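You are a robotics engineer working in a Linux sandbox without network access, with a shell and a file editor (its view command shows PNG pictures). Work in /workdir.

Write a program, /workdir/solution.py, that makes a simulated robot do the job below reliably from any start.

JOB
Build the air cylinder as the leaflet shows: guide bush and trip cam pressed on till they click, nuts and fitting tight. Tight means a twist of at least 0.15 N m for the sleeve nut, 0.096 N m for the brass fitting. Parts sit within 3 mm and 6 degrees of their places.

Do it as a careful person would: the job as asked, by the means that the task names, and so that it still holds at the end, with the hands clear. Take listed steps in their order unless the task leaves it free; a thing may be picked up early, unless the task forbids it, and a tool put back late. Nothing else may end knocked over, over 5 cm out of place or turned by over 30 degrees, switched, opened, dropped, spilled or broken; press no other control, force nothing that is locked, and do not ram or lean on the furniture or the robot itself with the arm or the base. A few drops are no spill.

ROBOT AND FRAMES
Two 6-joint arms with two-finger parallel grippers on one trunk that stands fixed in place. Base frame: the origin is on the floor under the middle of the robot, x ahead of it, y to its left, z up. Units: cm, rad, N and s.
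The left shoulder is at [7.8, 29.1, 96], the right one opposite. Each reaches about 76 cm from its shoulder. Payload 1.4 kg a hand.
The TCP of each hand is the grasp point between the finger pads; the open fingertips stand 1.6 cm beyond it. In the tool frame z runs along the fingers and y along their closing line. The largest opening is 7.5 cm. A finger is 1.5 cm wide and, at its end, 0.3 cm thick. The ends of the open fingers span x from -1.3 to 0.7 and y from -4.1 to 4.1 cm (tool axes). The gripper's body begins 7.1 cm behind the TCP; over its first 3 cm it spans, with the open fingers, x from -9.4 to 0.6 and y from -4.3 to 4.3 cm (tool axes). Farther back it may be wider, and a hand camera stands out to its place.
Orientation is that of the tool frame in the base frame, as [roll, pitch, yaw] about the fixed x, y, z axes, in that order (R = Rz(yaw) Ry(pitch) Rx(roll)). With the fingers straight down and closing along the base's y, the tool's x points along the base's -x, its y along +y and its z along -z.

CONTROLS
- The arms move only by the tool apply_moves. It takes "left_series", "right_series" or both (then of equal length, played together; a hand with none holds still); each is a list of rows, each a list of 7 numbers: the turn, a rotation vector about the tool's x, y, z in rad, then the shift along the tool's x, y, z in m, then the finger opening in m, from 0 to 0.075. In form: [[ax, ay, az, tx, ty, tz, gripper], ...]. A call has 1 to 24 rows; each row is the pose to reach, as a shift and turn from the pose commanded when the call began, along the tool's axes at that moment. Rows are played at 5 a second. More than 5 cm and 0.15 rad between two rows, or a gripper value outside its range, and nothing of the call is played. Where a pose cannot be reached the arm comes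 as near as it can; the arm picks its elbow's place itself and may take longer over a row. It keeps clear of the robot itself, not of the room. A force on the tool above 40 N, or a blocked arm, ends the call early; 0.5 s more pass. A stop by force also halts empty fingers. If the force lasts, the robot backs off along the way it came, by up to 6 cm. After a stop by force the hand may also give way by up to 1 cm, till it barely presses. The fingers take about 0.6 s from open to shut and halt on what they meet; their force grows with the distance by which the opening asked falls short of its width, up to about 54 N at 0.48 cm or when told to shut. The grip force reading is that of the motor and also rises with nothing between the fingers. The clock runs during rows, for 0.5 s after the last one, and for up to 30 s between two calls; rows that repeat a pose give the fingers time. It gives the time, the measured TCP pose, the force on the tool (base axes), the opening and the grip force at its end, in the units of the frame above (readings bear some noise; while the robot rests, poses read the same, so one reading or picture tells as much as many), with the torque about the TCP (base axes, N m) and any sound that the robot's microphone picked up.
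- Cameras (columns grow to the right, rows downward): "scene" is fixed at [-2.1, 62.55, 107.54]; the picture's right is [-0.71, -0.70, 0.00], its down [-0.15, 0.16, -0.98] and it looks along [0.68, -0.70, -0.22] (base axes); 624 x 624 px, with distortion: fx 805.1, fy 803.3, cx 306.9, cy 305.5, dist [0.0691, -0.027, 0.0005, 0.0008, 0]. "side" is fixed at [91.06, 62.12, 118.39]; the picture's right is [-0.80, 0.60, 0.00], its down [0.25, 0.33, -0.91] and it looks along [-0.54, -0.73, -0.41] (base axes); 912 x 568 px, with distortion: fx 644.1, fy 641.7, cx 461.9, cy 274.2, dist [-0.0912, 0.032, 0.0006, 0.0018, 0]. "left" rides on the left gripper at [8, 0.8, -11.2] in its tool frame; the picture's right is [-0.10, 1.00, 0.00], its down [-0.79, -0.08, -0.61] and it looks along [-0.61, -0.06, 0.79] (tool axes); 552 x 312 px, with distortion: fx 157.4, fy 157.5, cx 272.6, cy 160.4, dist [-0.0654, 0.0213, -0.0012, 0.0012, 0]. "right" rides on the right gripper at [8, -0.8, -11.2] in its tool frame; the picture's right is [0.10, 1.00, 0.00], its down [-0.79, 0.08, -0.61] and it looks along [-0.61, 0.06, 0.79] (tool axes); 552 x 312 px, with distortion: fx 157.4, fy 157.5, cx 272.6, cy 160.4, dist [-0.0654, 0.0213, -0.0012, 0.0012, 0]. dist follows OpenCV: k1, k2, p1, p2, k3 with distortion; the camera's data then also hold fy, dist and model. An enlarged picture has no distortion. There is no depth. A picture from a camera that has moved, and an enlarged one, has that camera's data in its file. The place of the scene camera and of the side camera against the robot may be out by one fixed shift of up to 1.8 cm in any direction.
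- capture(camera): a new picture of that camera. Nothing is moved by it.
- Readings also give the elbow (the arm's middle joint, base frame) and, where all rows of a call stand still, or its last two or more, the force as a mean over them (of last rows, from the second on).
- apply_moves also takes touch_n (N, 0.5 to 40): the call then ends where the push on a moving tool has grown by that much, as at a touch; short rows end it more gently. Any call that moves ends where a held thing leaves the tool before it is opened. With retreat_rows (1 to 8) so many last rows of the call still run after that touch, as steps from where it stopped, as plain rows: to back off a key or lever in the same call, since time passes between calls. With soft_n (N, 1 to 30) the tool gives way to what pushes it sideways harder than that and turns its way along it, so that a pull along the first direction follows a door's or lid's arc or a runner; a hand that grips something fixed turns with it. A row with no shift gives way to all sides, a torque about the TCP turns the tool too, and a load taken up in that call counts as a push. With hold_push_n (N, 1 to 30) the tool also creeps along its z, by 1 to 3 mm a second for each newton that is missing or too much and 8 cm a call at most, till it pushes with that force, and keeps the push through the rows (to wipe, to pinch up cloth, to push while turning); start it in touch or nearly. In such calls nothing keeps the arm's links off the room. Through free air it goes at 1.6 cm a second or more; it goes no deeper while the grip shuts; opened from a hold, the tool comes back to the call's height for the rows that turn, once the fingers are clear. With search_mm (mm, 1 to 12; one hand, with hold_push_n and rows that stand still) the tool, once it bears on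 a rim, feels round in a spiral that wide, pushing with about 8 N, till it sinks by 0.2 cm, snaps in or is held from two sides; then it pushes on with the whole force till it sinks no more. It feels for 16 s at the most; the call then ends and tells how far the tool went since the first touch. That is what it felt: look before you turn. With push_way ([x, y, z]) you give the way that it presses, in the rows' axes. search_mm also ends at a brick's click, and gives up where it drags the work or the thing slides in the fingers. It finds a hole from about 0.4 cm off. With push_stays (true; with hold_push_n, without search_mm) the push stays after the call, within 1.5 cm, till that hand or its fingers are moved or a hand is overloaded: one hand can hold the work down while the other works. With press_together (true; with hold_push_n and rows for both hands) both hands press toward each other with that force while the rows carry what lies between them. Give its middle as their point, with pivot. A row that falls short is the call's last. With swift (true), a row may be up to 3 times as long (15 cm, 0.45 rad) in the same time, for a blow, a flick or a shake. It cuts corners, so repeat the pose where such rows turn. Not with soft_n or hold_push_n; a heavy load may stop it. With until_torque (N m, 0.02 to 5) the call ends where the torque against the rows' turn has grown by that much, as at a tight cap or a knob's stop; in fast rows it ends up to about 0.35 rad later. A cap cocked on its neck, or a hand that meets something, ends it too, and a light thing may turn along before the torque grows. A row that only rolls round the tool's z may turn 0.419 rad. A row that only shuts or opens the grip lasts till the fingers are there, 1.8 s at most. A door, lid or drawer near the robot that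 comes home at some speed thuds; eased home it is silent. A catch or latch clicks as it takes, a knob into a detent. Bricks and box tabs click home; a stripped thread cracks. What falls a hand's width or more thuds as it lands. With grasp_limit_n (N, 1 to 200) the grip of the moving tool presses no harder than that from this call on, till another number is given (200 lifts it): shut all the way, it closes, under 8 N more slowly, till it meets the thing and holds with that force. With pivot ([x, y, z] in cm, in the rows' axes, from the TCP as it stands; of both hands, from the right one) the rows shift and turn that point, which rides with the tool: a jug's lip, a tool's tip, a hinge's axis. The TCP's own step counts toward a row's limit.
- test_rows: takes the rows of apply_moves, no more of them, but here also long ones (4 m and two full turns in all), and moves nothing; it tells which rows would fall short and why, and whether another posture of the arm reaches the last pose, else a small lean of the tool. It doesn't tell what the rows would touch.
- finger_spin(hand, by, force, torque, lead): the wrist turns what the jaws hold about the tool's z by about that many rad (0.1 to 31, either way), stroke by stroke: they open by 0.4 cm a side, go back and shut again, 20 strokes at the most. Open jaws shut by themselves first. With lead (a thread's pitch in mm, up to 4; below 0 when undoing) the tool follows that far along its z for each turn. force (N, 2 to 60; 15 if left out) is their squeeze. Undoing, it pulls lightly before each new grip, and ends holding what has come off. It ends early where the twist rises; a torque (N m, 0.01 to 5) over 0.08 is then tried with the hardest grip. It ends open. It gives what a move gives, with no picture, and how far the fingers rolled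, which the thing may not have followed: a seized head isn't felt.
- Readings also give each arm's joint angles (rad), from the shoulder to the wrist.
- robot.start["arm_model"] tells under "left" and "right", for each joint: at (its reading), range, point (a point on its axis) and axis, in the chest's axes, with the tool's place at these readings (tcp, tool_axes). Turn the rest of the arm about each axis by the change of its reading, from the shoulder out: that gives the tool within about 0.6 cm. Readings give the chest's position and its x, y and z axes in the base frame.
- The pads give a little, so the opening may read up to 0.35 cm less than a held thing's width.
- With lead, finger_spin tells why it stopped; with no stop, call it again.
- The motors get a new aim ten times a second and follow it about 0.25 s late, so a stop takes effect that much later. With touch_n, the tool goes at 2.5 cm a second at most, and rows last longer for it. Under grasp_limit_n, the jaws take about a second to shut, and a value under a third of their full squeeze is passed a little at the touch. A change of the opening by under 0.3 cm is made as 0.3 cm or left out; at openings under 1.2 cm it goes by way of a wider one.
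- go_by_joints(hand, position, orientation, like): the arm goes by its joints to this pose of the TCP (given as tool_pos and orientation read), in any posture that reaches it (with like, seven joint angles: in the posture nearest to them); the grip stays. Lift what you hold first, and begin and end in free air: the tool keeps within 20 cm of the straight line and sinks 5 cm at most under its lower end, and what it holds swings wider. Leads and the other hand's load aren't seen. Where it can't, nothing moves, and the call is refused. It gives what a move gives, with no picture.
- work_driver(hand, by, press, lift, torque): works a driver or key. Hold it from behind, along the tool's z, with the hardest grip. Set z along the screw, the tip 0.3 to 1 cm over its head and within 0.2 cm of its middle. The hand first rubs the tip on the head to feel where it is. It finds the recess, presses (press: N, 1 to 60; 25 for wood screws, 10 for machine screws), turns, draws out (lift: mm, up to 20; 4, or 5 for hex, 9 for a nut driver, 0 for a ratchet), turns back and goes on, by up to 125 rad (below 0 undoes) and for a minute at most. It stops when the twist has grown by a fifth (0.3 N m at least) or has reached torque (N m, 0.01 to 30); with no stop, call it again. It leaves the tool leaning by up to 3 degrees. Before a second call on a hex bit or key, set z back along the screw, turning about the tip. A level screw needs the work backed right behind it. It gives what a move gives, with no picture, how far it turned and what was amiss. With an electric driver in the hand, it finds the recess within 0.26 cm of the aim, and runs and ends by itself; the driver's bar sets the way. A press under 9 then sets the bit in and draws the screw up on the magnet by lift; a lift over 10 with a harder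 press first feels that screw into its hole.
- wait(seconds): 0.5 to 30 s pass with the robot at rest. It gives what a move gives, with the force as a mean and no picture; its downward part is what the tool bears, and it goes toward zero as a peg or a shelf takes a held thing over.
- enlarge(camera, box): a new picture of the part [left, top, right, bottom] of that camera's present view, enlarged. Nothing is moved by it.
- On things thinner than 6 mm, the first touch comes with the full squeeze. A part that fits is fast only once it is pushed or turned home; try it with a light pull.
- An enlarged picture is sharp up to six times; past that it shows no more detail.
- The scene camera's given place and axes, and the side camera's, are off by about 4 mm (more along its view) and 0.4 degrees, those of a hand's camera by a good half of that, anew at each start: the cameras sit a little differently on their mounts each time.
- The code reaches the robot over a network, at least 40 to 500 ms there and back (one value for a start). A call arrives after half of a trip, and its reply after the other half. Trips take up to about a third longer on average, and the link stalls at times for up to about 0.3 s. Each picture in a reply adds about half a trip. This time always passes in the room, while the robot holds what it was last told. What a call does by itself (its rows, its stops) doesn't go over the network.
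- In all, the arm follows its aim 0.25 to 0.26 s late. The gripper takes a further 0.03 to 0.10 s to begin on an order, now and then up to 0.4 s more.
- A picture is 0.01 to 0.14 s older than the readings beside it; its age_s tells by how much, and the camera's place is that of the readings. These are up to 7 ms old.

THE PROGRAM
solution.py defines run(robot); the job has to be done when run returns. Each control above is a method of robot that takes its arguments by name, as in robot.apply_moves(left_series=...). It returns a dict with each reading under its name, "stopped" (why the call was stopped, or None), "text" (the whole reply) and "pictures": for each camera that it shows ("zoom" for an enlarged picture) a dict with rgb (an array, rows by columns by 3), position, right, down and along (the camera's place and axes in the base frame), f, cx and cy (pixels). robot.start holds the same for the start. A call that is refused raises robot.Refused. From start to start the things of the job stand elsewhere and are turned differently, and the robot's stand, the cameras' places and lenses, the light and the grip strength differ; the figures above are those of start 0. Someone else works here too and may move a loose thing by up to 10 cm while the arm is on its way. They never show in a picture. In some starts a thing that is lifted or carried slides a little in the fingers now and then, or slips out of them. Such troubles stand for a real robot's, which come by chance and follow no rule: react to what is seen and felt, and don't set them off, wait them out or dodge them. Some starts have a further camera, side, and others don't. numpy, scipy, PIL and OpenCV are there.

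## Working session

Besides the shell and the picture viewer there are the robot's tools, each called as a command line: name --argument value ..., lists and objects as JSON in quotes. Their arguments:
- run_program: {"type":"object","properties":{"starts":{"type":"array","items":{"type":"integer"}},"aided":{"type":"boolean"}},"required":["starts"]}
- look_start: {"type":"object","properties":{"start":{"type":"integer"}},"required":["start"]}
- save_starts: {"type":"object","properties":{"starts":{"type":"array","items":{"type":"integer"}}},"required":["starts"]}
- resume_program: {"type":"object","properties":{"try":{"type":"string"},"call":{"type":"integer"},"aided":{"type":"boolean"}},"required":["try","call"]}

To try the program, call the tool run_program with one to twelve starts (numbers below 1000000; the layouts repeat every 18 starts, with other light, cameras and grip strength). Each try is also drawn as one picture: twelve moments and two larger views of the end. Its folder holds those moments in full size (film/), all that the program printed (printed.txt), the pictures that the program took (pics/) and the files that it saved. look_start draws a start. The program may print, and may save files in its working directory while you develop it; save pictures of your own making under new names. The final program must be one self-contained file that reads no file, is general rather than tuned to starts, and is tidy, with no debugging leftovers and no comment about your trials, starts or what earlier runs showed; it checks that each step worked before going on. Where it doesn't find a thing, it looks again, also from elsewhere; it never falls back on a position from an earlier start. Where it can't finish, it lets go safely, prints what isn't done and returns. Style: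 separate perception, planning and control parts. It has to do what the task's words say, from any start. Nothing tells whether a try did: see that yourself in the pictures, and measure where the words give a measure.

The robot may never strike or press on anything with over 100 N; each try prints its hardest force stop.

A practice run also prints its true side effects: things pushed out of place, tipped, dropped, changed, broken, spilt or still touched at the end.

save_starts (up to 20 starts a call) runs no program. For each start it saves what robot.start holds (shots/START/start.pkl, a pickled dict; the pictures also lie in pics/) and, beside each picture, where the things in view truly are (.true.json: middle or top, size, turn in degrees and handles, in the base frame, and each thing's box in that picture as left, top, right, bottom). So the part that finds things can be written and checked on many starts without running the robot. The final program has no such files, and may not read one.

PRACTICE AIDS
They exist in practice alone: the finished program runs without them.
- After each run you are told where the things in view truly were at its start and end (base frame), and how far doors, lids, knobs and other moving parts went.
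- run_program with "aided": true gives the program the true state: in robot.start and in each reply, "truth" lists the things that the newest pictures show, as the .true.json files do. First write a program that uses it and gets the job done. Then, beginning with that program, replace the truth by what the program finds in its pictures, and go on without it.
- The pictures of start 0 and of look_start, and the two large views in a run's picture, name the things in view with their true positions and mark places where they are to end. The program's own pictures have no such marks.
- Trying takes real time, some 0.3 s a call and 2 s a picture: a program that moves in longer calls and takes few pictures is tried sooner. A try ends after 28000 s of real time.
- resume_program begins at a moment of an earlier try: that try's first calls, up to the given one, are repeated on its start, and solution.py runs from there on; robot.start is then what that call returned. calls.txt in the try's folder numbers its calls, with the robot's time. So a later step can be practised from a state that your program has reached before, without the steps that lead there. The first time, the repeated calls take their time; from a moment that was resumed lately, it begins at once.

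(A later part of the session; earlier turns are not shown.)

```bash
cd /workdir && cat src/60_grasps.py src/90_job.py
```

```text
# =============================================================================================
# Planning: grips, and the way of a part from where it lies to its place
# =============================================================================================

PAD = Hull(np.array([(x, y, z) for z, back, front, _, _ in FINGER_SECTIONS[:2] for x in (back, front) for y in (-9, 9)]))
PAD_POINTS = ((-0.05, 0, 1.15), (-0.35, 0, 0.7))
FINGER_CORNERS = np.array([(x, side * outer, z) for z, back, front, _, outer in FINGER_SECTIONS
                           for x in (back, front) for side in (-1, 1)])
PALM_CORNERS = Hull(np.vstack([hull.corners for shape in (PALM, camera_arm_shape(0.8), camera_arm_shape(-0.8))
                               for hull in shape.hulls])).corners


def grips_across(kind, low, high, width):
    """Poses of the tool that grip a part across its axis between two heights, each with its cost."""
    line, needed = np.outer(np.linspace(low, high, 60), Z_AXIS), min(high - low, 1.2)
    levels = [level for index, level in enumerate(np.arange(high + 0.25, low - 0.3, -min(0.25, needed / 4)))
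              if min(high - level, level - low) < 0.8 or index % 5 == 0]
    part = Obstacles([(kind.shape, np.eye(4))])
    for lean, level, pad in itertools.product(kind.leans, levels, PAD_POINTS):
        axes = tool_axes(0, lean)
        pose = frame(Z_AXIS * level - axes @ pad, axes)
        contact = (PAD.distance(transform(inverse(pose), line)) < -0.08).mean() * (high - low)
        if (contact > min(0.5, 0.7 * needed) and part.clearance(placed(pose, [ArmBody.PALM_CLOUD]), 0.6) > 0.5
                and part.clearance(ArmBody.finger_clouds(pose, width + 0.7), 0.2) > 0.1):
            yield pose, 1.5 * max(0, 1 - contact / needed) + 0.15 * (pad[2] > 1)


@functools.cache
def grips_of(kind, makeshift=False):
    """Poses of the tool in a part's frame, up to a spin about its axis, and how poorly each holds it.

    The makeshift ones take a part by its knob, or else askew.
    """
    grips = list(grips_across(kind, *kind.band, kind.width))
    if FLAT in kind.rests and kind.height < FULL_OPENING - 1.2:
        ends = [rotation(X_AXIS * side * np.pi / 2) for side in (-1, 1)]
        grips += [(frame(-axes @ pad, axes), 1.0) for axes in ends for pad in PAD_POINTS]
    if makeshift and kind.knob:
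        grips += [(frame(axes=rotation(Z_AXIS * spin)) @ pose, cost + 2)
                  for pose, cost in grips_across(kind, *kind.knob) for spin in kind.SPINS[:6]]
    elif makeshift:
        grips += [(turned(pose, rotation(X_AXIS * skew), Z_AXIS * pad_level(pose)), cost + 2 + 5 * abs(skew))
                  for pose, cost in grips for skew in (-0.4, -0.2, 0.2, 0.4)]
    return tuple(map(np.array, zip(*grips)))


def pad_level(grips):
    return grips[..., 2, 3] + grips[..., 2, :3] @ PAD_POINTS[1]


def grip_width(kind, grips):
    """How wide a part is between the fingers, for one or many poses of the tool in its frame."""
    across = np.where(pad_level(grips) > kind.knob[0] + 0.7, kind.knob[2], kind.width) if kind.knob else kind.width
    return np.where(np.abs(grips[..., 2, 1]) > 0.7, kind.height, across)


def levelled(kind, pose):
    """The same pose of a round part, spun so that its y axis is level."""
    if not kind.round:
        return pose
    axis = pose[:3, 2]
    tilt, azimuth = np.arccos(np.clip(axis[2], -1, 1)), np.arctan2(axis[1], axis[0])
    return frame(pose[:3, 3], rotation(Z_AXIS * azimuth) @ rotation(Y_AXIS * tilt))


class Hold:
    """How an arm holds a part at a station: the tool's pose, the opening with which the hand comes and
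    goes, and how far it rises straight up from there."""

    def __init__(self, station, arm, tool, opening, rise, cost):
        self.station, self.arm, self.tool = station, arm, tool
        self.opening, self.rise, self.cost = opening, rise, cost
        self.width = station.width_for(tool)

    @property
    def top(self):
        return shifted(self.tool, Z_AXIS * self.rise)


def dislike(arm, tools):
    """The cost of tool poses that are much like those in which an arm has failed before."""
    costs = np.zeros(tools.shape[:-2])
    for pose in arm.shunned:
        near = np.linalg.norm(tools[..., :3, 3] - pose[:3, 3], axis=-1) < 3
        costs += near * 4 * np.maximum((tools[..., :3, :3] * pose[:3, :3]).sum((-1, -2)) - 2.6, 0)
    return costs


def is_free(arm, tool, opening, room, gap, leeway=0.06):
    """Whether an arm reaches a pose of the tool and keeps a gap to the room there."""
    angles = arm.kinematics.rough_angles(tool)
    return (arm.kinematics.leeway(angles) > leeway
            and room.clearance(arm.body.clouds(angles, opening, pose=tool), gap + 0.1, gap) > gap)


class Station:
    """A pose in which a part is taken up or let go, with the holds that the arms have on it there.

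    place is the Place that the pose leads to, if any.
    """

    FLOOR_GAP, LEAST_GAP, FREE_GAP = 0.17, 0.12, 1.5

    def __init__(self, kind, pose, arms, room, grips, least_rise=2.5, cost=0.0, place=None):
        self.kind, self.pose, self.arms, self.room = kind, pose, arms, room
        self.least_rise, self.place, self.part = least_rise, place, Obstacles([(kind.shape, pose)])
        spins = np.array([frame(axes=rotation(Z_AXIS * spin)) for spin in kind.spins])
        self.tools, self.holds, self.load_gaps = pose @ spins[None] @ grips[:, None], {}, {}
        self.guesses = np.full((len(arms), *self.tools.shape[:2]), np.inf)
        free = self.tools[..., 2, 2] < 0.3
        tools, halves = self.tools[free], (grip_width(kind, grips)[:, None] * free)[free, None, None] / 2 + 0.5
        fingers = FINGER_CORNERS + halves * np.sign(FINGER_CORNERS) * Y_AXIS
        gaps = []
        for corners, gap in ((fingers, self.FLOOR_GAP), (PALM_CORNERS, 0.7)):
            corners = tools[:, None, :3, 3] + corners @ tools[:, :3, :3].transpose(0, 2, 1)
            gaps.append((corners[..., 2] - floor_under(corners)).min(1) - gap)
        free[free] = np.minimum(*gaps) > 0
        tools = self.tools[free]
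        for guesses, arm in zip(self.guesses, arms):
            leeway = np.min([arm.kinematics.leeway(arm.kinematics.rough_angles(frame(Z_AXIS * rise) @ tools))
                             for rise in (0, least_rise + 0.5)], 0)
            guesses[free] = cost + leeway_cost(leeway - 0.02) + 0.3 * (1 + tools[:, 2, 2]) + dislike(arm, tools)
        self.costs = self.guesses.min(2)

    def hold(self, arm_index, grip):
        """The best hold of one arm with one grip, or None. costs is exact for it from then on."""
        if (arm_index, grip) not in self.holds:
            guesses, best = self.guesses[arm_index, grip], None
            for spin in np.argsort(guesses):
                if guesses[spin] >= (best.cost - 0.1 if best else np.inf):
                    break
                hold = self.examine(self.arms[arm_index], self.tools[grip, spin], guesses[spin])
                best = hold if hold and (not best or hold.cost < best.cost) else best
            self.holds[arm_index, grip], self.costs[arm_index, grip] = best, best.cost if best else np.inf
        return self.holds[arm_index, grip]

    def width_for(self, tool):
        return float(grip_width(self.kind, inverse(self.pose) @ tool))

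    def examine(self, arm, tool, cost):
        width = self.width_for(tool)
        gap = self.room.clearance(arm.body.hand_clouds(tool, width), 0.7, self.LEAST_GAP)
        for play, penalty in ((0.7, 0), (0.35, 0.4)) if gap > self.LEAST_GAP else ():
            opening = min(width + 2 * play, FULL_OPENING)
            way = self.way_up(arm, tool, opening)
            if way:
                rise, least, last = way
                eye = (shifted(tool, Z_AXIS * rise) @ arm.mount)[:3, 3]
                cost += 1.5 * hidden_by(self.room.bodies, self.kind.crown(self.pose), eye).mean()
                return Hold(self, arm, tool, opening, rise,
                            cost + penalty + 2.5 * (0.7 - min(gap, least)) + 1.5 * max(0, self.FREE_GAP - last))
        return None

    def load_gap(self, rise):
        """The gap between the room and the part, once that has risen by so much."""
        if rise not in self.load_gaps:
            load = placed(shifted(self.pose, Z_AXIS * rise), self.kind.clouds)
            self.load_gaps[rise] = self.room.clearance(load, self.FREE_GAP, -9)
        return self.load_gaps[rise]

    def way_up(self, arm, tool, opening):
        """How far the hand rises till it is free, the least gap on the way and the gap at its end; or None."""
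        least, way = 0.7, None
        for rise in sorted({0, 1.2, 2.5, *(self.least_rise + np.array([0, 1.5, 3, 5, 7.5, 10, 13]))}):
            pose = shifted(tool, Z_AXIS * rise)
            angles = arm.kinematics.rough_angles(pose)
            if arm.kinematics.leeway(angles) < 0.06 or self.load_gap(rise) < min(0, self.load_gap(0)) - 0.3:
                break
            clouds = arm.body.clouds(angles, opening, pose=pose)
            gap, past_part = (body.clearance(clouds, self.FREE_GAP + 0.1, self.LEAST_GAP) for body in (self.room, self.part))
            if min(gap, past_part) < self.LEAST_GAP:
                break
            least = min(least, gap)
            if rise >= self.least_rise:
                last = min(gap, past_part + 0.4, self.load_gap(rise))
                way = (rise, least, last) if not way or last > way[2] + 0.1 else way
                if last >= self.FREE_GAP:
                    break
        return way


def cheapest_holds(stations, grip_costs):
    """The cheapest holds with one arm and one grip at all of the stations, and their cost."""
    best = np.inf, None
    while True:
        totals = sum(station.costs for station in stations) + grip_costs
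        choice = np.unravel_index(totals.argmin(), totals.shape)
        if totals[choice] >= best[0] - 0.15:
            return best
        if all(station.hold(*choice) for station in stations[::-1]):
            holds = [station.hold(*choice) for station in stations]
            best = min(best, (sum(hold.cost for hold in holds) + grip_costs[choice[1]], holds), key=lambda pair: pair[0])


class Carriage:
    """Plans how a part gets to its place, if need be by setting it down and taking it anew."""

    REGRIP_COST, GRAZE = 3.0, 0.25

    def __init__(self, place, arms, bodies):
        self.place, self.kind, self.arms, self.room = place, place.kind, arms, Obstacles(bodies)

    def goals(self, arms, grips):
        drops = [drop for drop in (0, 0.3, 0.6, 0.9, 1.5, 2.2, 2.9, 3.6) if drop <= self.place.drop]
        return [Station(self.kind, shifted(self.place.rest, Z_AXIS * drop), arms, self.room, grips,
                        max(2.5, self.place.depth + 1.5 - drop), 0.8 * drop, self.place) for drop in drops]

    def free_spots(self, count):
        """Places on the mat, well apart, with the most room round them."""
        spots = grid(np.arange(MAT_X[0] + 4, MAT_X[1] - 3, 1.5), np.arange(MAT_Y[0] + 4, MAT_Y[1] - 3, 1.5))
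        columns = [cloud([spot + Z_AXIS * z for z in (0.6, 4, 8)]) for spot in spots]
        room, chosen = np.array([self.room.clearance([(column, 0)], 7.0) for column in columns]), []
        while len(chosen) < count and room.max() > min(self.kind.radius, 4.0) + 1.2:
            chosen.append(spots[room.argmax()])
            room[np.linalg.norm(spots - chosen[-1], axis=1) < 9] = 0
        return chosen

    def rests(self, arms, grips):
        stations = []
        for spot, rest in itertools.product(self.free_spots(6), self.kind.rests):
            lying = 0 < rest < np.pi
            for azimuth in self.kind.SPINS[::2] if lying else [0] if self.kind.round else self.kind.SPINS[:6:2]:
                pose = frame(spot, rotation(Z_AXIS * azimuth) @ rotation(Y_AXIS * rest))
                pose = shifted(pose, -Z_AXIS * height_over_floor(self.kind, pose))
                corners = transform(pose, self.kind.corners)
                footing = np.linalg.norm(corners[corners[:, 2] < 0.05] - spot, axis=1).max()
                if not floor_under(corners).any() and self.room.clearance(placed(pose, self.kind.clouds), 1.1) > 1:
                    cost = 0.1 if lying else max(0.0, 0.3 * self.kind.height / footing - 0.7)
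                    lift = Z_AXIS * self.GRAZE * (self.kind is WASHER)
                    stations.append(Station(self.kind, shifted(pose, lift), arms, self.room, grips, cost=cost))
        if self.kind is RING:
            stations.append(Station(RING, RING.standing(0, PORT[1] + 0.2, PORT_TOP), arms, self.room, grips))
        return stations

    def first_move(self, pose):
        """The holds with which to take the part from a pose and to set it down, or None.

        Where there is no other way, the first is planned as if the part lay a little higher, so that
        the fingertips will graze what it lies on; and at last makeshift grips are tried.
        """
        flips = [np.eye(4), FLIP][:1 + self.kind.reversible]
        for lift, makeshift in ((0, False), (self.GRAZE, False), (self.GRAZE, True)):
            grips, grip_costs = grips_of(self.kind, makeshift)
            goals = self.goals(self.arms, grips)
            starts = [Station(self.kind, shifted(levelled(self.kind, pose @ flip), Z_AXIS * lift), self.arms,
                              self.room, grips) for flip in flips]
            cost, holds = self.search(starts, [], goals, grip_costs)
            if cost > self.REGRIP_COST + 1.5:
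                cost, holds = self.search(starts, self.rests(self.arms, grips), goals, grip_costs)
            if holds:
                note("PLAN", self.kind.name, "%.1f" % cost, *map(describe, holds))
                return holds
        return None

    def spills(self, arms, grips):
        """Stations from which a held part is let fall a little way onto the mat, however it sits in the fingers."""
        stations = []
        for spot, azimuth, tilt in itertools.product(self.free_spots(3), (-0.8, 0, 0.8), (0.2, 0.6)):
            pose = frame(spot, tool_axes(azimuth, tilt) @ grips[0, :3, :3].T)
            lift = max(0.3 - height_over_floor(self.kind, pose), 2.2 - (pose @ grips[0])[2, 3])
            stations.append(Station(self.kind, shifted(pose, Z_AXIS * lift), arms, self.room, grips))
        return stations

    def from_hand(self, arm, to_place):
        """The hold with which to set down what an arm holds: in its place if it may be, else on the mat; or None."""
        grips = inverse(arm.held_pose)[None]
        for stations in (self.goals, self.rests, self.spills)[not to_place:]:
            holds = list(filter(None, (station.hold(0, 0) for station in stations([arm], grips))))
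            if holds:
                note("FROM HAND", self.kind.name, stations.__name__, describe(min(holds, key=lambda hold: hold.cost)))
                return min(holds, key=lambda hold: hold.cost)
        return None

    def search(self, starts, rests, goals, grip_costs):
        """Shortest way through the stations; a step is examined only once it lies on the best way."""
        stations, steps = starts + rests + goals, {}
        first_rest, first_goal = len(starts), len(starts + rests)
        lengths = np.full((len(stations),) * 2, np.inf)
        while True:
            costs = np.array([station.costs for station in stations])
            for a in range(first_rest if steps else first_goal):
                lengths[a, first_rest:] = (costs[a] + costs[first_rest:] + grip_costs).min((1, 2))
            lengths[:first_goal, first_goal:] = (costs[:first_goal, None] + costs[first_goal:] + grip_costs).min((2, 3))
            for step, (cost, _) in steps.items():
                lengths[step] = cost
            totals, before, _ = dijkstra(lengths + self.REGRIP_COST, indices=range(first_rest),
                                         return_predecessors=True, min_only=True)
            way = [first_goal + int(totals[first_goal:].argmin())]
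            if totals[way[0]] > 4 * self.REGRIP_COST + 15:
                return np.inf, None
            while before[way[0]] >= 0:
                way.insert(0, before[way[0]])
            unknown = [step for step in zip(way, way[1:]) if step not in steps]
            if not unknown:
                trace_way(self, [steps[step][1] for step in zip(way, way[1:])])
                return totals[way[-1]] - self.REGRIP_COST, steps[way[0], way[1]][1]
            a, b = unknown[0] if unknown[0][0] < first_rest else unknown[-1]
            steps[a, b] = cheapest_holds([stations[a], stations[b]], grip_costs)


# =============================================================================================
# The job
# =============================================================================================

class Job:
    """Builds the cylinder step by step. A step that meets a setback is taken up again from what is then seen."""

    ATTEMPTS, MOVES = 10, 8

    def __init__(self, robot):
        pictures = robot.start["pictures"]
        kit_origin = find_kit([View(camera, picture, camera_pose(picture)) for camera, picture in pictures.items()])
        self.rig, self.scene = Rig(robot, kit_origin), Scene()
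        eyes = Eyes(self.rig, self.scene)
        self.surveyor = Surveyor(self.rig, eyes, self.scene, kit_origin)
        self.inspector = Inspector(eyes, self.scene, self.surveyor)
        self.handler = Handler(self.scene, self.surveyor, self.inspector)
        self.fastener = Fastener(self.rig, self.scene, self.handler, self.inspector)
        self.clicks_before = {}

    def steps(self):
        """What is to be done, in the leaflet's order, as words and an action."""
        steps, nuts = [("look over the table", self.surveyor.survey)], [p for p in PLACES if p.kind is NUT]
        for place in PLACES:
            name = place.kind.name
            if place.twist:
                words, action = f"screw on a {name}", self.screw_on
            elif place.travel:
                words, action = f"press on the {name}", self.press_on
            else:
                words, action = f"put in a {name}", self.seat if place.kind is SPRING else self.put_in
            steps.append((words, functools.partial(action, place)))
            if place is nuts[-1]:
                steps += [("tighten a sleeve nut", functools.partial(self.tighten, nuts[index]))
                          for index in (3, 0, 1, 2) * 2]
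        return steps + [("take the hands clear", self.clear_away)]

    def carry_out(self, action):
        """Takes a step, again and again if need be. Tells whether it worked."""
        for _ in range(self.ATTEMPTS):
            try:
                action()
                return True
            except Setback as setback:
                print(f"Setback: {setback}.")
                note("SETBACK", setback)
        return False

    def loose_part_for(self, place):
        """The loose part that lies nearest to a place. While any part is missing, the table is looked over first."""
        def known():
            return [part for part in self.scene.loose() if part.kind is place.kind and part.pose is not None]

        if self.scene.needs_search() or not known():
            self.surveyor.survey()
        if not known():
            raise Setback(f"no {place.kind.name} is to be seen")
        return min(known(), key=lambda part: norm(part.pose[:3, 3] - place.pose[:3, 3]))

    def is_in(self, part, place, leniency):
        """Tells whether a loose part is seen to rest in a place, and if so notes that."""
        if place.misfit(part.pose) < leniency and not part.inspected:
            nearer = min(self.rig.arms, key=lambda arm: norm(transform(arm.kinematics.base, arm.chain.base)))
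            self.inspector.look_again(nearer, part, [part.pose])
        part.place = place if place.misfit(part.pose) < leniency else None
        note("misfit", part.kind.name, "%.2f" % place.misfit(part.pose), "IN" if part.place else "")
        return part.place is place

    def put_in(self, place):
        """Brings a part to rest in a place, unless one is there. Gives that part."""
        for _ in range(self.MOVES):
            arm = self.rig.holder()
            part = self.scene.part_in(place) or (arm.held if arm else self.loose_part_for(place))
            if part.place or (not arm and self.is_in(part, place, 1 + 0.15 * np.clip(part.insertions - 1, 0, 3))):
                return part
            carriage = Carriage(place, self.rig.arms, self.scene.bodies(part))
            source, target = ((None, carriage.from_hand(arm, arm.good_grip)) if arm
                              else carriage.first_move(part.pose) or (None, None))
            if not target:
                if not arm and self.is_in(part, place, 1.6):
                    return part
                part.doubted = not arm
                raise Setback(f"no way is found to bring the {part.kind.name} to its place")
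            if arm or self.handler.take(part, source):
                self.handler.deliver(target)
        raise Setback(f"the {place.kind.name} is not yet in its place")

    def seat(self, place):
        """Puts in the spring. It may lodge on the boss that is to centre it, and is then set off that."""
        for _ in range(self.MOVES):
            part = self.put_in(place)
            if part.pose[2, 3] - place.pose[2, 3] < 0.25:
                return
            hold = pinching_hold(part, self.rig.arms, self.scene.bodies(part))
            if not hold:
                break
            self.handler.reseat(part, hold)
        raise Setback("the spring has not gone down")

    def press_on(self, place):
        clicks = self.clicks_before.setdefault(place, self.rig.clicks)
        part = self.put_in(place)
        if self.rig.clicks == clicks:
            self.fastener.press(part)

    def screw_on(self, place):
        part = self.put_in(place)
        (self.fastener.run_down if place.kind is NUT else self.fastener.tighten)(part)

    def tighten(self, place):
        self.fastener.tighten(self.put_in(place))

    def clear_away(self):
        """Sets down what a hand still holds, and parks both arms."""
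        arm = self.rig.holder()
        if arm:
            place = next(place for place in PLACES if place.kind is arm.held.kind)
            hold = Carriage(place, self.rig.arms, self.scene.bodies()).from_hand(arm, to_place=False)
            if hold:
                self.handler.deliver(hold)
        for arm in self.rig.arms:
            self.surveyor.park(arm)


def run(robot):
    job = Job(robot)
    steps = job.steps()
    for index, (words, action) in enumerate(steps):
        note("STEP", index, words)
        trace_step(job, index)
        if not job.carry_out(action):
            job.carry_out(job.clear_away)
            left = collections.Counter(words for words, _ in steps[index:-1] or steps[-1:])
            print("Not done:", "; ".join(words + f" ({count} times)" * (count > 1) for words, count in left.items()) + ".")
            return
    print("The cylinder is built.")
```

```bash
cd /workdir && cat src/20_kit.py src/25_parts.py src/27_hand.py src/28_job.py src/39_scene.py src/38_room.py
```

```text
# =============================================================================================
# The kit: dimensions of the mat, the fixture and the parts
# =============================================================================================

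MAT_X, MAT_Y, TABLE_Z, TABLE_FRONT = (-20.0, 13.0), (-28.0, 28.0), -0.8, -23.8
WASHER_PEGS, PEG_TOP = [(-12.5, y) for y in (7.8, 2.6, -2.6, -7.8)], 0.9
BUSH_HOLDER, FITTING_HOLDER = (-13.5, 22.5), (1.5, -15.0)
PRINTED_CIRCLES = ([(7, 22.5, 2.145), (5, 15, 1.475), (-2.5, 22.5, 2.47), (*BUSH_HOLDER, 1.42),
                    (-14, 15, 1.872), (*FITTING_HOLDER, 1.365), (1.5, -22, 1.475)]
                   + [(x, y, 1.365) for x in (-6.5, -13.5) for y in (-15, -22)]
                   + [(x, y, 1.075) for x, y in WASHER_PEGS])
PRINTED_SQUARE, PRINT_Z, PRINT_WIDTH = (-5.0, 15.0, 3.172), 0.02, 0.11
TIE_RODS = [(x, y) for x in (2.2, -2.2) for y in (2.2, -2.2)]
PLATE, TIE_ROD_TOP, BLOCK_TOP, RECESS_FLOOR = (4.7, 9.1, 1.42), 14.7, 3.8, 3.2
PORT, PORT_TOP = (0.0, -6.4), 3.14


def printed_pattern():
    pattern = Shape()
    pattern.rims = [(x, y, r, PRINT_Z) for x, y, r in PRINTED_CIRCLES]
    x, y, half = PRINTED_SQUARE
    corners = [(x + a * half, y + b * half, PRINT_Z) for a, b in ((-1, -1), (1, -1), (1, 1), (-1, 1))]
    pattern.lines = [(corners[i], corners[i - 1]) for i in range(4)]
    return pattern


def fixture_shape():
    """The base with its tie rods, and the pegs and holders that stand on the mat."""
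    shape = Shape().add_box((-4.7, 4.7), (-9.1, 9.1), (0, 1.42), edges=False)
    shape.add_box((-2.9, 2.9), (-2.9, 2.9), (1.42, BLOCK_TOP), bevel=0.1).add_rims([(2.39, BLOCK_TOP)])
    shape.add_box((-1.4, 1.4), (-7.8, -2.9), (1.42, PORT_TOP)).add_rims([(0.56, PORT_TOP)], PORT)
    for at in TIE_RODS:
        shape.add_round([(0.29, BLOCK_TOP), (0.29, TIE_ROD_TOP - 0.14), (0.17, TIE_ROD_TOP)], at, sides=10)
    for x, y in itertools.product((-1, 1), repeat=2):
        shape.add_box(sorted((3.4 * x, 5.7 * x)), sorted((7.9 * y, 10.1 * y)), (0, 1.0), edges=False)
    for at in WASHER_PEGS:
        shape.add_round([(0.56, 0), (0.56, PEG_TOP)], at, sides=10)
        shape.add_round([(0.29, PEG_TOP), (0.29, 1.55)], at, edges=False, sides=6)
    shape.add_round([(1.15, 0), (1.15, 1.0)], BUSH_HOLDER)
    shape.add_round([(1.05, 0), (1.05, 0.75)], FITTING_HOLDER)
    return shape


def tray_shape():
    """The tray with its heap of cloths; the origin is at the middle of the wall that faces the mat."""
    tray = Shape().add_box((-22.6, 22.6), (0, 30), (TABLE_Z, 5.2), edges=False)
    tray.add_hull([(x, y, 5.2) for x in (-22, 22) for y in (2.5, 29)] + [(x, y, 15) for x in (-18, 18) for y in (10, 25)])
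    tray.lines = [((-20, y, 5.2), (20, y, 5.2)) for y in (0, 30)] + [((x, 3, 5.2), (x, 27, 5.2)) for x in (-22.6, 22.6)]
    return tray


def leaflet_shape():
    """The leaflet on its stand; the origin is at the middle of its lower edge."""
    corners = [(0, -21, -0.5), (0, 21, -0.5), (14.5, 21, 25.7), (14.5, -21, 25.7)]
    leaflet = Shape().add_hull(corners + [(x, y, TABLE_Z) for x in (0, 17) for y in (-21, 21)])
    leaflet.lines = [(corners[i], corners[i - 1]) for i in range(4)]
    return leaflet


PATTERN, FIXTURE, TRAY, LEAFLET = printed_pattern(), fixture_shape(), tray_shape(), leaflet_shape()
MAT = Shape().add_box(MAT_X, MAT_Y, (TABLE_Z, 0))
TABLE = Shape().add_box((TABLE_FRONT, 45), (-65, 68), (-4, TABLE_Z), edges=False)
SHIRTS = Shape().add_box((-22, 15), (-61, -30), (TABLE_Z, 3.6), edges=False)
TRUNK = Shape().add_box((-7, 16.3), (-43, 43), (79.4, 85.7)).add_box((-6, 5), (-5, 5), (85.7, 170), edges=False)


GREY, HARDEST = np.array([0.38, 0.19, 0.42]), 200


class Kind:
    """One sort of part, as it sits in the cylinder: z points up and the origin is at half its height.

    tint holds the ranges of its colour, as tint_of gives it. solids are profiles of (radius, height
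    over the foot), and rims are further circles to be seen on it. band (low, high, width) is where
    it is gripped, with a force of squeeze. rests are the tilts from upright at which it lies still
    on a flat top. A reversible part fits either way up.
    """

    SPINS = np.radians(np.arange(0, 360, 15))

    def __init__(self, name, tint, solids, rims, band, rests, squeeze=HARDEST, reversible=False, plate=None,
                 slender=False, clarity=0.55, leans=np.arange(-180, 180, 10), body=Shape):
        self.name, self.tint, self.rests = name, np.array(tint, np.float32), rests
        self.squeeze, self.reversible, self.round, self.clarity = squeeze, reversible, plate is None, clarity
        self.grey = bool(((self.tint[:, 0] < GREY) & (GREY < self.tint[:, 1] + 0.1)).all())
        self.height = solids[-1][-1][1]
        half = self.height / 2
        self.foot, self.band, self.width = -half * Z_AXIS, (band[0] - half, band[1] - half), band[2]
        self.knob = plate and (plate - half, half, 2 * solids[0][0][0])
        self.leans = np.radians(leans)
        self.spins = self.SPINS if self.round else self.SPINS[::6]
        self.shape = body().add_rims([(r, z - half) for r, z in rims])
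        for profile in solids:
            self.shape.add_round([(r, z - half) for r, z in profile])
        if plate:
            self.shape.add_box((-self.width / 2, self.width / 2), (-self.width / 2, self.width / 2),
                               (-half, plate - half), bevel=0.1)
            for at in TIE_RODS:
                self.shape.add_rims([(0.41, plate - half), (0.35, -half)], at)
        self.corners = np.vstack([hull.corners for hull in self.shape.hulls])
        self.radius = float(np.linalg.norm(self.corners, axis=1).max())
        self.clouds = [(cloud(self.shape.skin(0.35)), 0.0)]
        self.heart, self.bulk = np.zeros(3), self.shape
        if slender:
            self.heart, self.bulk = Z_AXIS * (0.6 - half), Shape()
            for profile in solids[:2]:
                self.bulk.add_round([(r, z - 0.6) for r, z in profile])
        probes = np.random.default_rng(0).uniform(-1, 1, (6000, 3)) * (np.abs(self.corners).max(0) + 1.2)
        depth = self.bulk.distance(probes)
        self.core = probes[depth < -0.1][:60] + self.heart
        self.shell = probes[(depth > 0.5) & (depth < 1.1)][:60] + self.heart

    def crown(self, pose):
        """Points round the top of a part that is at a pose."""
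        corners = transform(pose, self.corners)
        return corners[corners[:, 2] > corners[:, 2].max() - 0.35]

    def standing(self, x, y, foot):
        return frame((x, y, foot + self.height / 2))


UPRIGHT, FLAT, INVERTED = 0.0, np.pi / 2, np.pi
ANY, BRASS = (-9, 9), ((0.15, 0.75), (-9, -0.3), (-9, 9))
RING = Kind("buffer ring", ((0.74, 1.4), (-1.6, -0.3), ANY), [[(1.5, 0), (1.6, 0.1), (1.6, 0.9), (1.5, 1.0)]],
            [(0.75, 1.0), (0.75, 0)], (0.1, 0.9, 3.2), (UPRIGHT,), 5, reversible=True,
            leans=np.arange(-90, 90, 2.5))
BARREL = Kind("barrel", ((0.08, 0.33), (0.11, 0.28), (-0.45, 0.45)), [[(2.2, 0), (2.2, 8.4)]],
              [(1.97, 8.4), (1.97, 0)], (0.1, 8.3, 4.4), (UPRIGHT, FLAT), 15, reversible=True, clarity=0.41)
PISTON = Kind("piston", ((0.08, 0.44), (0.11, 0.26), ANY),
              [[(1.85, 0), (1.85, 0.3), (1.85, 0.9), (1.85, 1.2)], [(0.825, 1.2), (0.825, 1.7)],
               [(0.58, 1.7), (0.58, 12.22), (0.4, 12.4)]], [], (4.0, 12.2, 1.16), (UPRIGHT, FLAT + 0.115),
              slender=True)
SPRING = Kind("spring", ((0.6, 9), (-0.15, 0.3), ANY), [[(1.17, 0), (1.17, 5.8)]], [], (0.05, 5.75, 2.4),
              (UPRIGHT, FLAT), 20, reversible=True, body=Silhouette)
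CAP = Kind("front cap", ((-0.5, 0.1), (0.45, 1.0), ANY), [[(1.3, 2.0), (1.3, 3.2)]], [(0.93, 3.2), (0.83, 0)],
           (0, 1.9, 5.8), (UPRIGHT, FLAT), plate=2.0)
BUSH = Kind("guide bush", BRASS, [[(0.78, 0), (0.78, 1.0)], [(1.15, 1.0), (1.15, 1.9)]], [(0.65, 1.9), (0.65, 0)],
            (1.0, 1.9, 2.3), (UPRIGHT, FLAT, INVERTED))
WASHER = Kind("washer", ((0.3, 0.45), (0.12, 0.24), (0.4, 9)), [[(0.8, 0), (0.8, 0.4)]], [(0.36, 0.4), (0.36, 0)],
              (0, 0.4, 1.6), (UPRIGHT,), reversible=True, clarity=0.6)
NUT = Kind("sleeve nut", ((0.13, 0.46), (0.05, 0.28), (-9, -0.3)), [[(0.7, 0), (0.7, 1.8)], [(1.1, 1.8), (1.1, 3.0)]],
           [(0.43, 0), (0.33, 3.0)], (1.8, 3.0, 2.2), (UPRIGHT, FLAT, INVERTED))
CAM = Kind("trip cam", ((0.44, 0.66), (-9, -0.55), (-0.3, 9)), [[(1.2, 0), (1.2, 1.6), (0.7, 2.4)]], [(0.75, 0)],
           (0, 1.6, 2.4), (UPRIGHT, FLAT))
FITTING = Kind("brass fitting", BRASS, [[(0.45, 0), (0.45, 0.7)], [(0.9, 0.7), (0.9, 2.3)], [(0.75, 2.3), (0.75, 3.0)],
                                        [(0.7, 3.0), (0.7, 3.3)]], [], (0.7, 2.3, 1.8), (UPRIGHT, FLAT, INVERTED))


# The hand in its tool frame. A finger's section is (z, back x, front x, inner y, outer y), with y
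# counted outward from the pad.
FINGER_SECTIONS = [(1.6, -0.6, 0.49, 0.0, 0.29), (0.0, -2.03, 0.5, 0.01, 0.57), (-1.12, -3.04, 0.5, 0.09, 0.77),
                   (-2.3, -4.09, 0.5, 0.15, 1.26), (-3.7, -5.9, 0.55, 0.22, 2.0), (-4.9, -9.3, 0.6, 0.28, 2.65),
                   (-6.7, -9.3, 0.6, 0.3, 2.7)]
FINGERTIP, FULL_OPENING = 1.6, 7.5


def finger_shape(side):
    """A finger, with the edges that make its outline for the hand's own camera."""
    finger = Shape()
    levels = [[(back, side * inner, z), (front, side * outer, z), (front, side * inner, z), (back, side * outer, z)]
              for z, back, front, inner, outer in FINGER_SECTIONS]
    for low, high in zip(levels, levels[1:]):
        finger.add_hull(low + high)
    finger.lines = [(low[i], high[i]) for low, high in zip(levels[:3], levels[1:]) for i in (0, 1)]
    finger.lines += [(levels[0][2], levels[0][0]), (levels[0][2], levels[0][1])]
    return finger


def palm_shape():
    palm = Shape().add_box((-9.4, 0.6), (-4.3, 4.3), (-8.4, -6.2), edges=False)
    palm.add_box((-9.3, -7.0), (-1.5, 1.5), (-10.8, -8.4), edges=False)
    return palm.add_round([(2.9, -19.2), (2.9, -8.4)], (-4.4, 0), edges=False, sides=10)


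def camera_arm_shape(offset):
    """The hand's camera on its stalk, offset along the closing line."""
    stalk = Shape().add_box((-1.5, 7.5), sorted((-0.5 * offset, 1.7 * offset)), (-12.9, -11.7), edges=False)
    return stalk.add_hull([(x, offset + y, z) for y in (-1.3, 1.3)
                           for x, z in ((8.1, -13.8), (10.3, -12.2), (9.1, -10.4), (7.0, -11.9))])


FINGERS, PALM = {side: finger_shape(side) for side in (-1, 1)}, palm_shape()


def finger_bodies(pose, opening):
    return [(finger, pose @ frame((0, side * opening / 2, 0))) for side, finger in FINGERS.items()]


class Place:
    """Where a part belongs in the cylinder.

    foot is the height of its lower end there. On its way down that end first meets something at the
    height mouth (a part of the kind guide, or the fixture), and below caught it can no longer miss.
    Let go from up to drop higher, it comes to rest travel above its place; from there it is screwed
    to a twist (N m) or else pressed till it clicks. slack is how far off it may be seen: sideways,
    in height and in tilt.
    """

    def __init__(self, kind, at, foot, mouth, guide=None, caught=None, drop=0.0, travel=0.0, twist=None,
                 slack=(0.25, 0.2, 0.1)):
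        self.kind, self.mouth, self.guide = kind, mouth, guide
        self.drop, self.travel, self.twist = drop, travel, twist
        self.pose, self.rest = kind.standing(*at, foot), kind.standing(*at, foot + travel)
        self.depth = mouth - foot - travel
        self.caught = self.depth - (min(0.35, self.depth / 2) if caught is None else mouth - caught)
        self.slack = np.array(slack)

    def misfit(self, pose):
        """How far a pose is from those in which the part rests or sits here, in units of the slack."""
        shift = pose[:3, 3] - self.pose[:3, 3]
        tilt = np.arccos(np.clip(abs(pose[2, 2]) if self.kind.reversible else pose[2, 2], -1, 1))
        return max(np.array([norm(shift[:2]), max(shift[2] - self.travel, -shift[2]), tilt]) / self.slack)


AXIS, CAP_TOP, PISTON_TOP, PITCH = (0.0, 0.0), 13.2, 16.6, 0.1
PLACES = [Place(RING, AXIS, RECESS_FLOOR, BLOCK_TOP, drop=3.6),
          Place(BARREL, AXIS, RECESS_FLOOR, BLOCK_TOP, drop=2.9, slack=(0.3, 0.25, 0.06)),
          Place(PISTON, AXIS, 4.2, 11.6, guide=BARREL, slack=(0.45, 0.3, 0.07)),
          Place(SPRING, AXIS, 5.7, PISTON_TOP, guide=PISTON, caught=5.95, drop=3.6, slack=(0.9, 0.8, 0.4)),
          Place(CAP, AXIS, 11.2, PISTON_TOP, caught=TIE_ROD_TOP - 0.4, drop=0.3, slack=(0.25, 0.25, 0.06)),
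          Place(BUSH, AXIS, 13.42, PISTON_TOP, guide=PISTON, travel=0.1, slack=(0.25, 0.3, 0.12)),
          *[Place(WASHER, at, CAP_TOP, TIE_ROD_TOP, drop=0.6, slack=(0.25, 0.25, 0.2)) for at in TIE_RODS],
          *[Place(NUT, at, 13.57, TIE_ROD_TOP, travel=0.63, twist=0.15, slack=(0.3, 0.22, 0.14)) for at in TIE_RODS],
          Place(CAM, AXIS, 15.6, PISTON_TOP, guide=BUSH, travel=0.1, slack=(0.3, 0.3, 0.12)),
          Place(FITTING, PORT, 2.5, PORT_TOP, travel=0.3, twist=0.096, slack=(0.3, 0.22, 0.14))]


# =============================================================================================
# Perception: what is known of the scene
# =============================================================================================

class Part:
    """One part of the kit. Its pose is None while it is held or lost, its place None while it is loose.

    An inspected pose was seen from close by, a doubted one was not borne out, and a fast part is pressed
    or screwed on. It is counted how often the part was dropped, not seen where it should be, searched
    for in vain and let go in its place.
    """

    def __init__(self, kind, pose=None):
        self.kind, self.pose, self.place = kind, pose, None
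        self.inspected = self.doubted = self.fast = False
        self.losses = self.misses = self.vain_searches = self.insertions = 0


class Scene:
    """The things round the robot."""

    SEARCH_ORDER = (RING, SPRING, CAP, CAM, FITTING, BUSH, NUT, BARREL, PISTON, WASHER)

    def __init__(self):
        self.room = [(FIXTURE, np.eye(4)), (SHIRTS, np.eye(4))]
        pegs = iter(WASHER_PEGS)
        self.parts = [Part(place.kind, WASHER.standing(*next(pegs), PEG_TOP) if place.kind is WASHER else None)
                      for place in PLACES]

    def loose(self):
        return [part for part in self.parts if part.place is None]

    def needs_search(self):
        return any(part.doubted or (part.pose is None and part.vain_searches < 2) for part in self.loose())

    def part_in(self, place):
        return next((part for part in self.parts if part.place is place), None)

    def bodies(self, *without):
        return self.room + [(part.kind.shape, part.pose) for part in self.parts
                            if part.pose is not None and part not in without]

    def landmarks_and_occluders(self):
        landmarks = [(part.kind.shape, part.pose) for part in self.parts if part.place and part.kind in (CAP, BARREL)]
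        known = [FIXTURE, *(shape for shape, _ in landmarks)]
        return dict(landmarks=landmarks, occluders=[body for body in self.bodies() if body[0] not in known])

    def guide_to(self, place):
        return next((part for part in self.parts if part.kind is place.guide), None)

    def guide_offset(self, place, height):
        """How far the part that guides another one to a place is off the cylinder's axis, at about a height."""
        guide = self.guide_to(place)
        if not guide:
            return np.zeros(3)
        along = np.clip(height - guide.pose[2, 3], -guide.kind.height / 2, guide.kind.height / 2)
        return np.clip(transform(guide.pose, Z_AXIS * along * guide.pose[2, 2]), -0.3, 0.3) * [1, 1, 0]

    def update(self, views):
        """Checks the loose parts against views of the whole table, and finds those that are lost or have moved."""
        def in_doubt(part):
            if part.doubted or part.pose is None:
                return True
            fit, merit = refit(part.kind, part.pose, views, self.bodies(part), 0.2, 0.08)
            note("check", part.kind.name, "merit %.2f n %d" % (merit, fit.expected), fit.pose[:3, 3])
            return 0 < merit < 0.5 and fit.expected > 40

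        doubted = list(filter(in_doubt, self.loose()))
        finder = PartFinder(views, self.bodies(*doubted))
        for kind in sorted({part.kind for part in doubted}, key=self.SEARCH_ORDER.index):
            parts = [part for part in doubted if part.kind is kind]
            poses = finder.find(kind, len(parts))
            if len(poses) < len(parts) and any(part.losses or part.insertions for part in parts):
                poses += PartFinder(views, finder.bodies, perched=True).find(kind, len(parts) - len(poses))
            poses += [part.pose for part in parts if part.pose is not None
                      and all(norm(part.pose[:3, 3] - pose[:3, 3]) > 1.5 for pose in poses)]
            for part, pose in zip(parts, itertools.chain(poses, itertools.repeat(None))):
                part.pose, part.inspected, part.doubted = pose, False, False
                part.vain_searches = part.vain_searches + 1 if pose is None else 0


def fit_furniture(shape, guesses, views, occluders, information):
    """The pose of a large body, fitted to whole pictures from several first guesses."""
    def find_marks(pose, tolerance):
        return [marks for view in views for marks in body_marks(view, shape, pose, occluders, tolerance, pixel_spacing=12)]

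    fits = sorted((align(guess, find_marks, (2.5, 1.5, 0.7), information) for guess in guesses), key=lambda fit: -fit.share)
    return max((align(fit.pose, find_marks, (1.5, 1.0, 0.6, 0.35, 0.2), information) for fit in fits[:4]),
               key=lambda fit: fit.share)


def find_room(views, kit_origin):
    """The tray, the leaflet and the robot's trunk as bodies."""
    views = [view for view in views if view.distortion.any()]
    on_table, fixture = stiffness((3, 3, 0.05), (0.002, 0.002, 0.1)), [(FIXTURE, np.eye(4))]
    trunk = fit_furniture(TRUNK, [frame((x, 0, z) - kit_origin) for x in (-2, 0, 2) for z in (-1.5, 1.5)], views, [],
                          stiffness(2, 0.001))
    tray = fit_furniture(TRAY, [frame((3, MAT_Y[1] + gap, 0)) for gap in (2.5, 4.5, 6.5)], views, [], on_table)
    leaflet = fit_furniture(LEAFLET, [frame((MAT_X[1] + gap, y, 0), rotation(Z_AXIS * turn)) for gap in (3.5, 6, 8.5)
                                      for y in (-6, -3, 0, 3, 6) for turn in (-0.12, 0, 0.12)], views, fixture, on_table)
    note("room", *[(f.pose[:3, 3], round(f.share, 2), int(f.expected)) for f in (trunk, tray, leaflet)])
    return [(TRUNK, trunk.pose), (TRAY, tray.pose), (LEAFLET, leaflet.pose)]
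```

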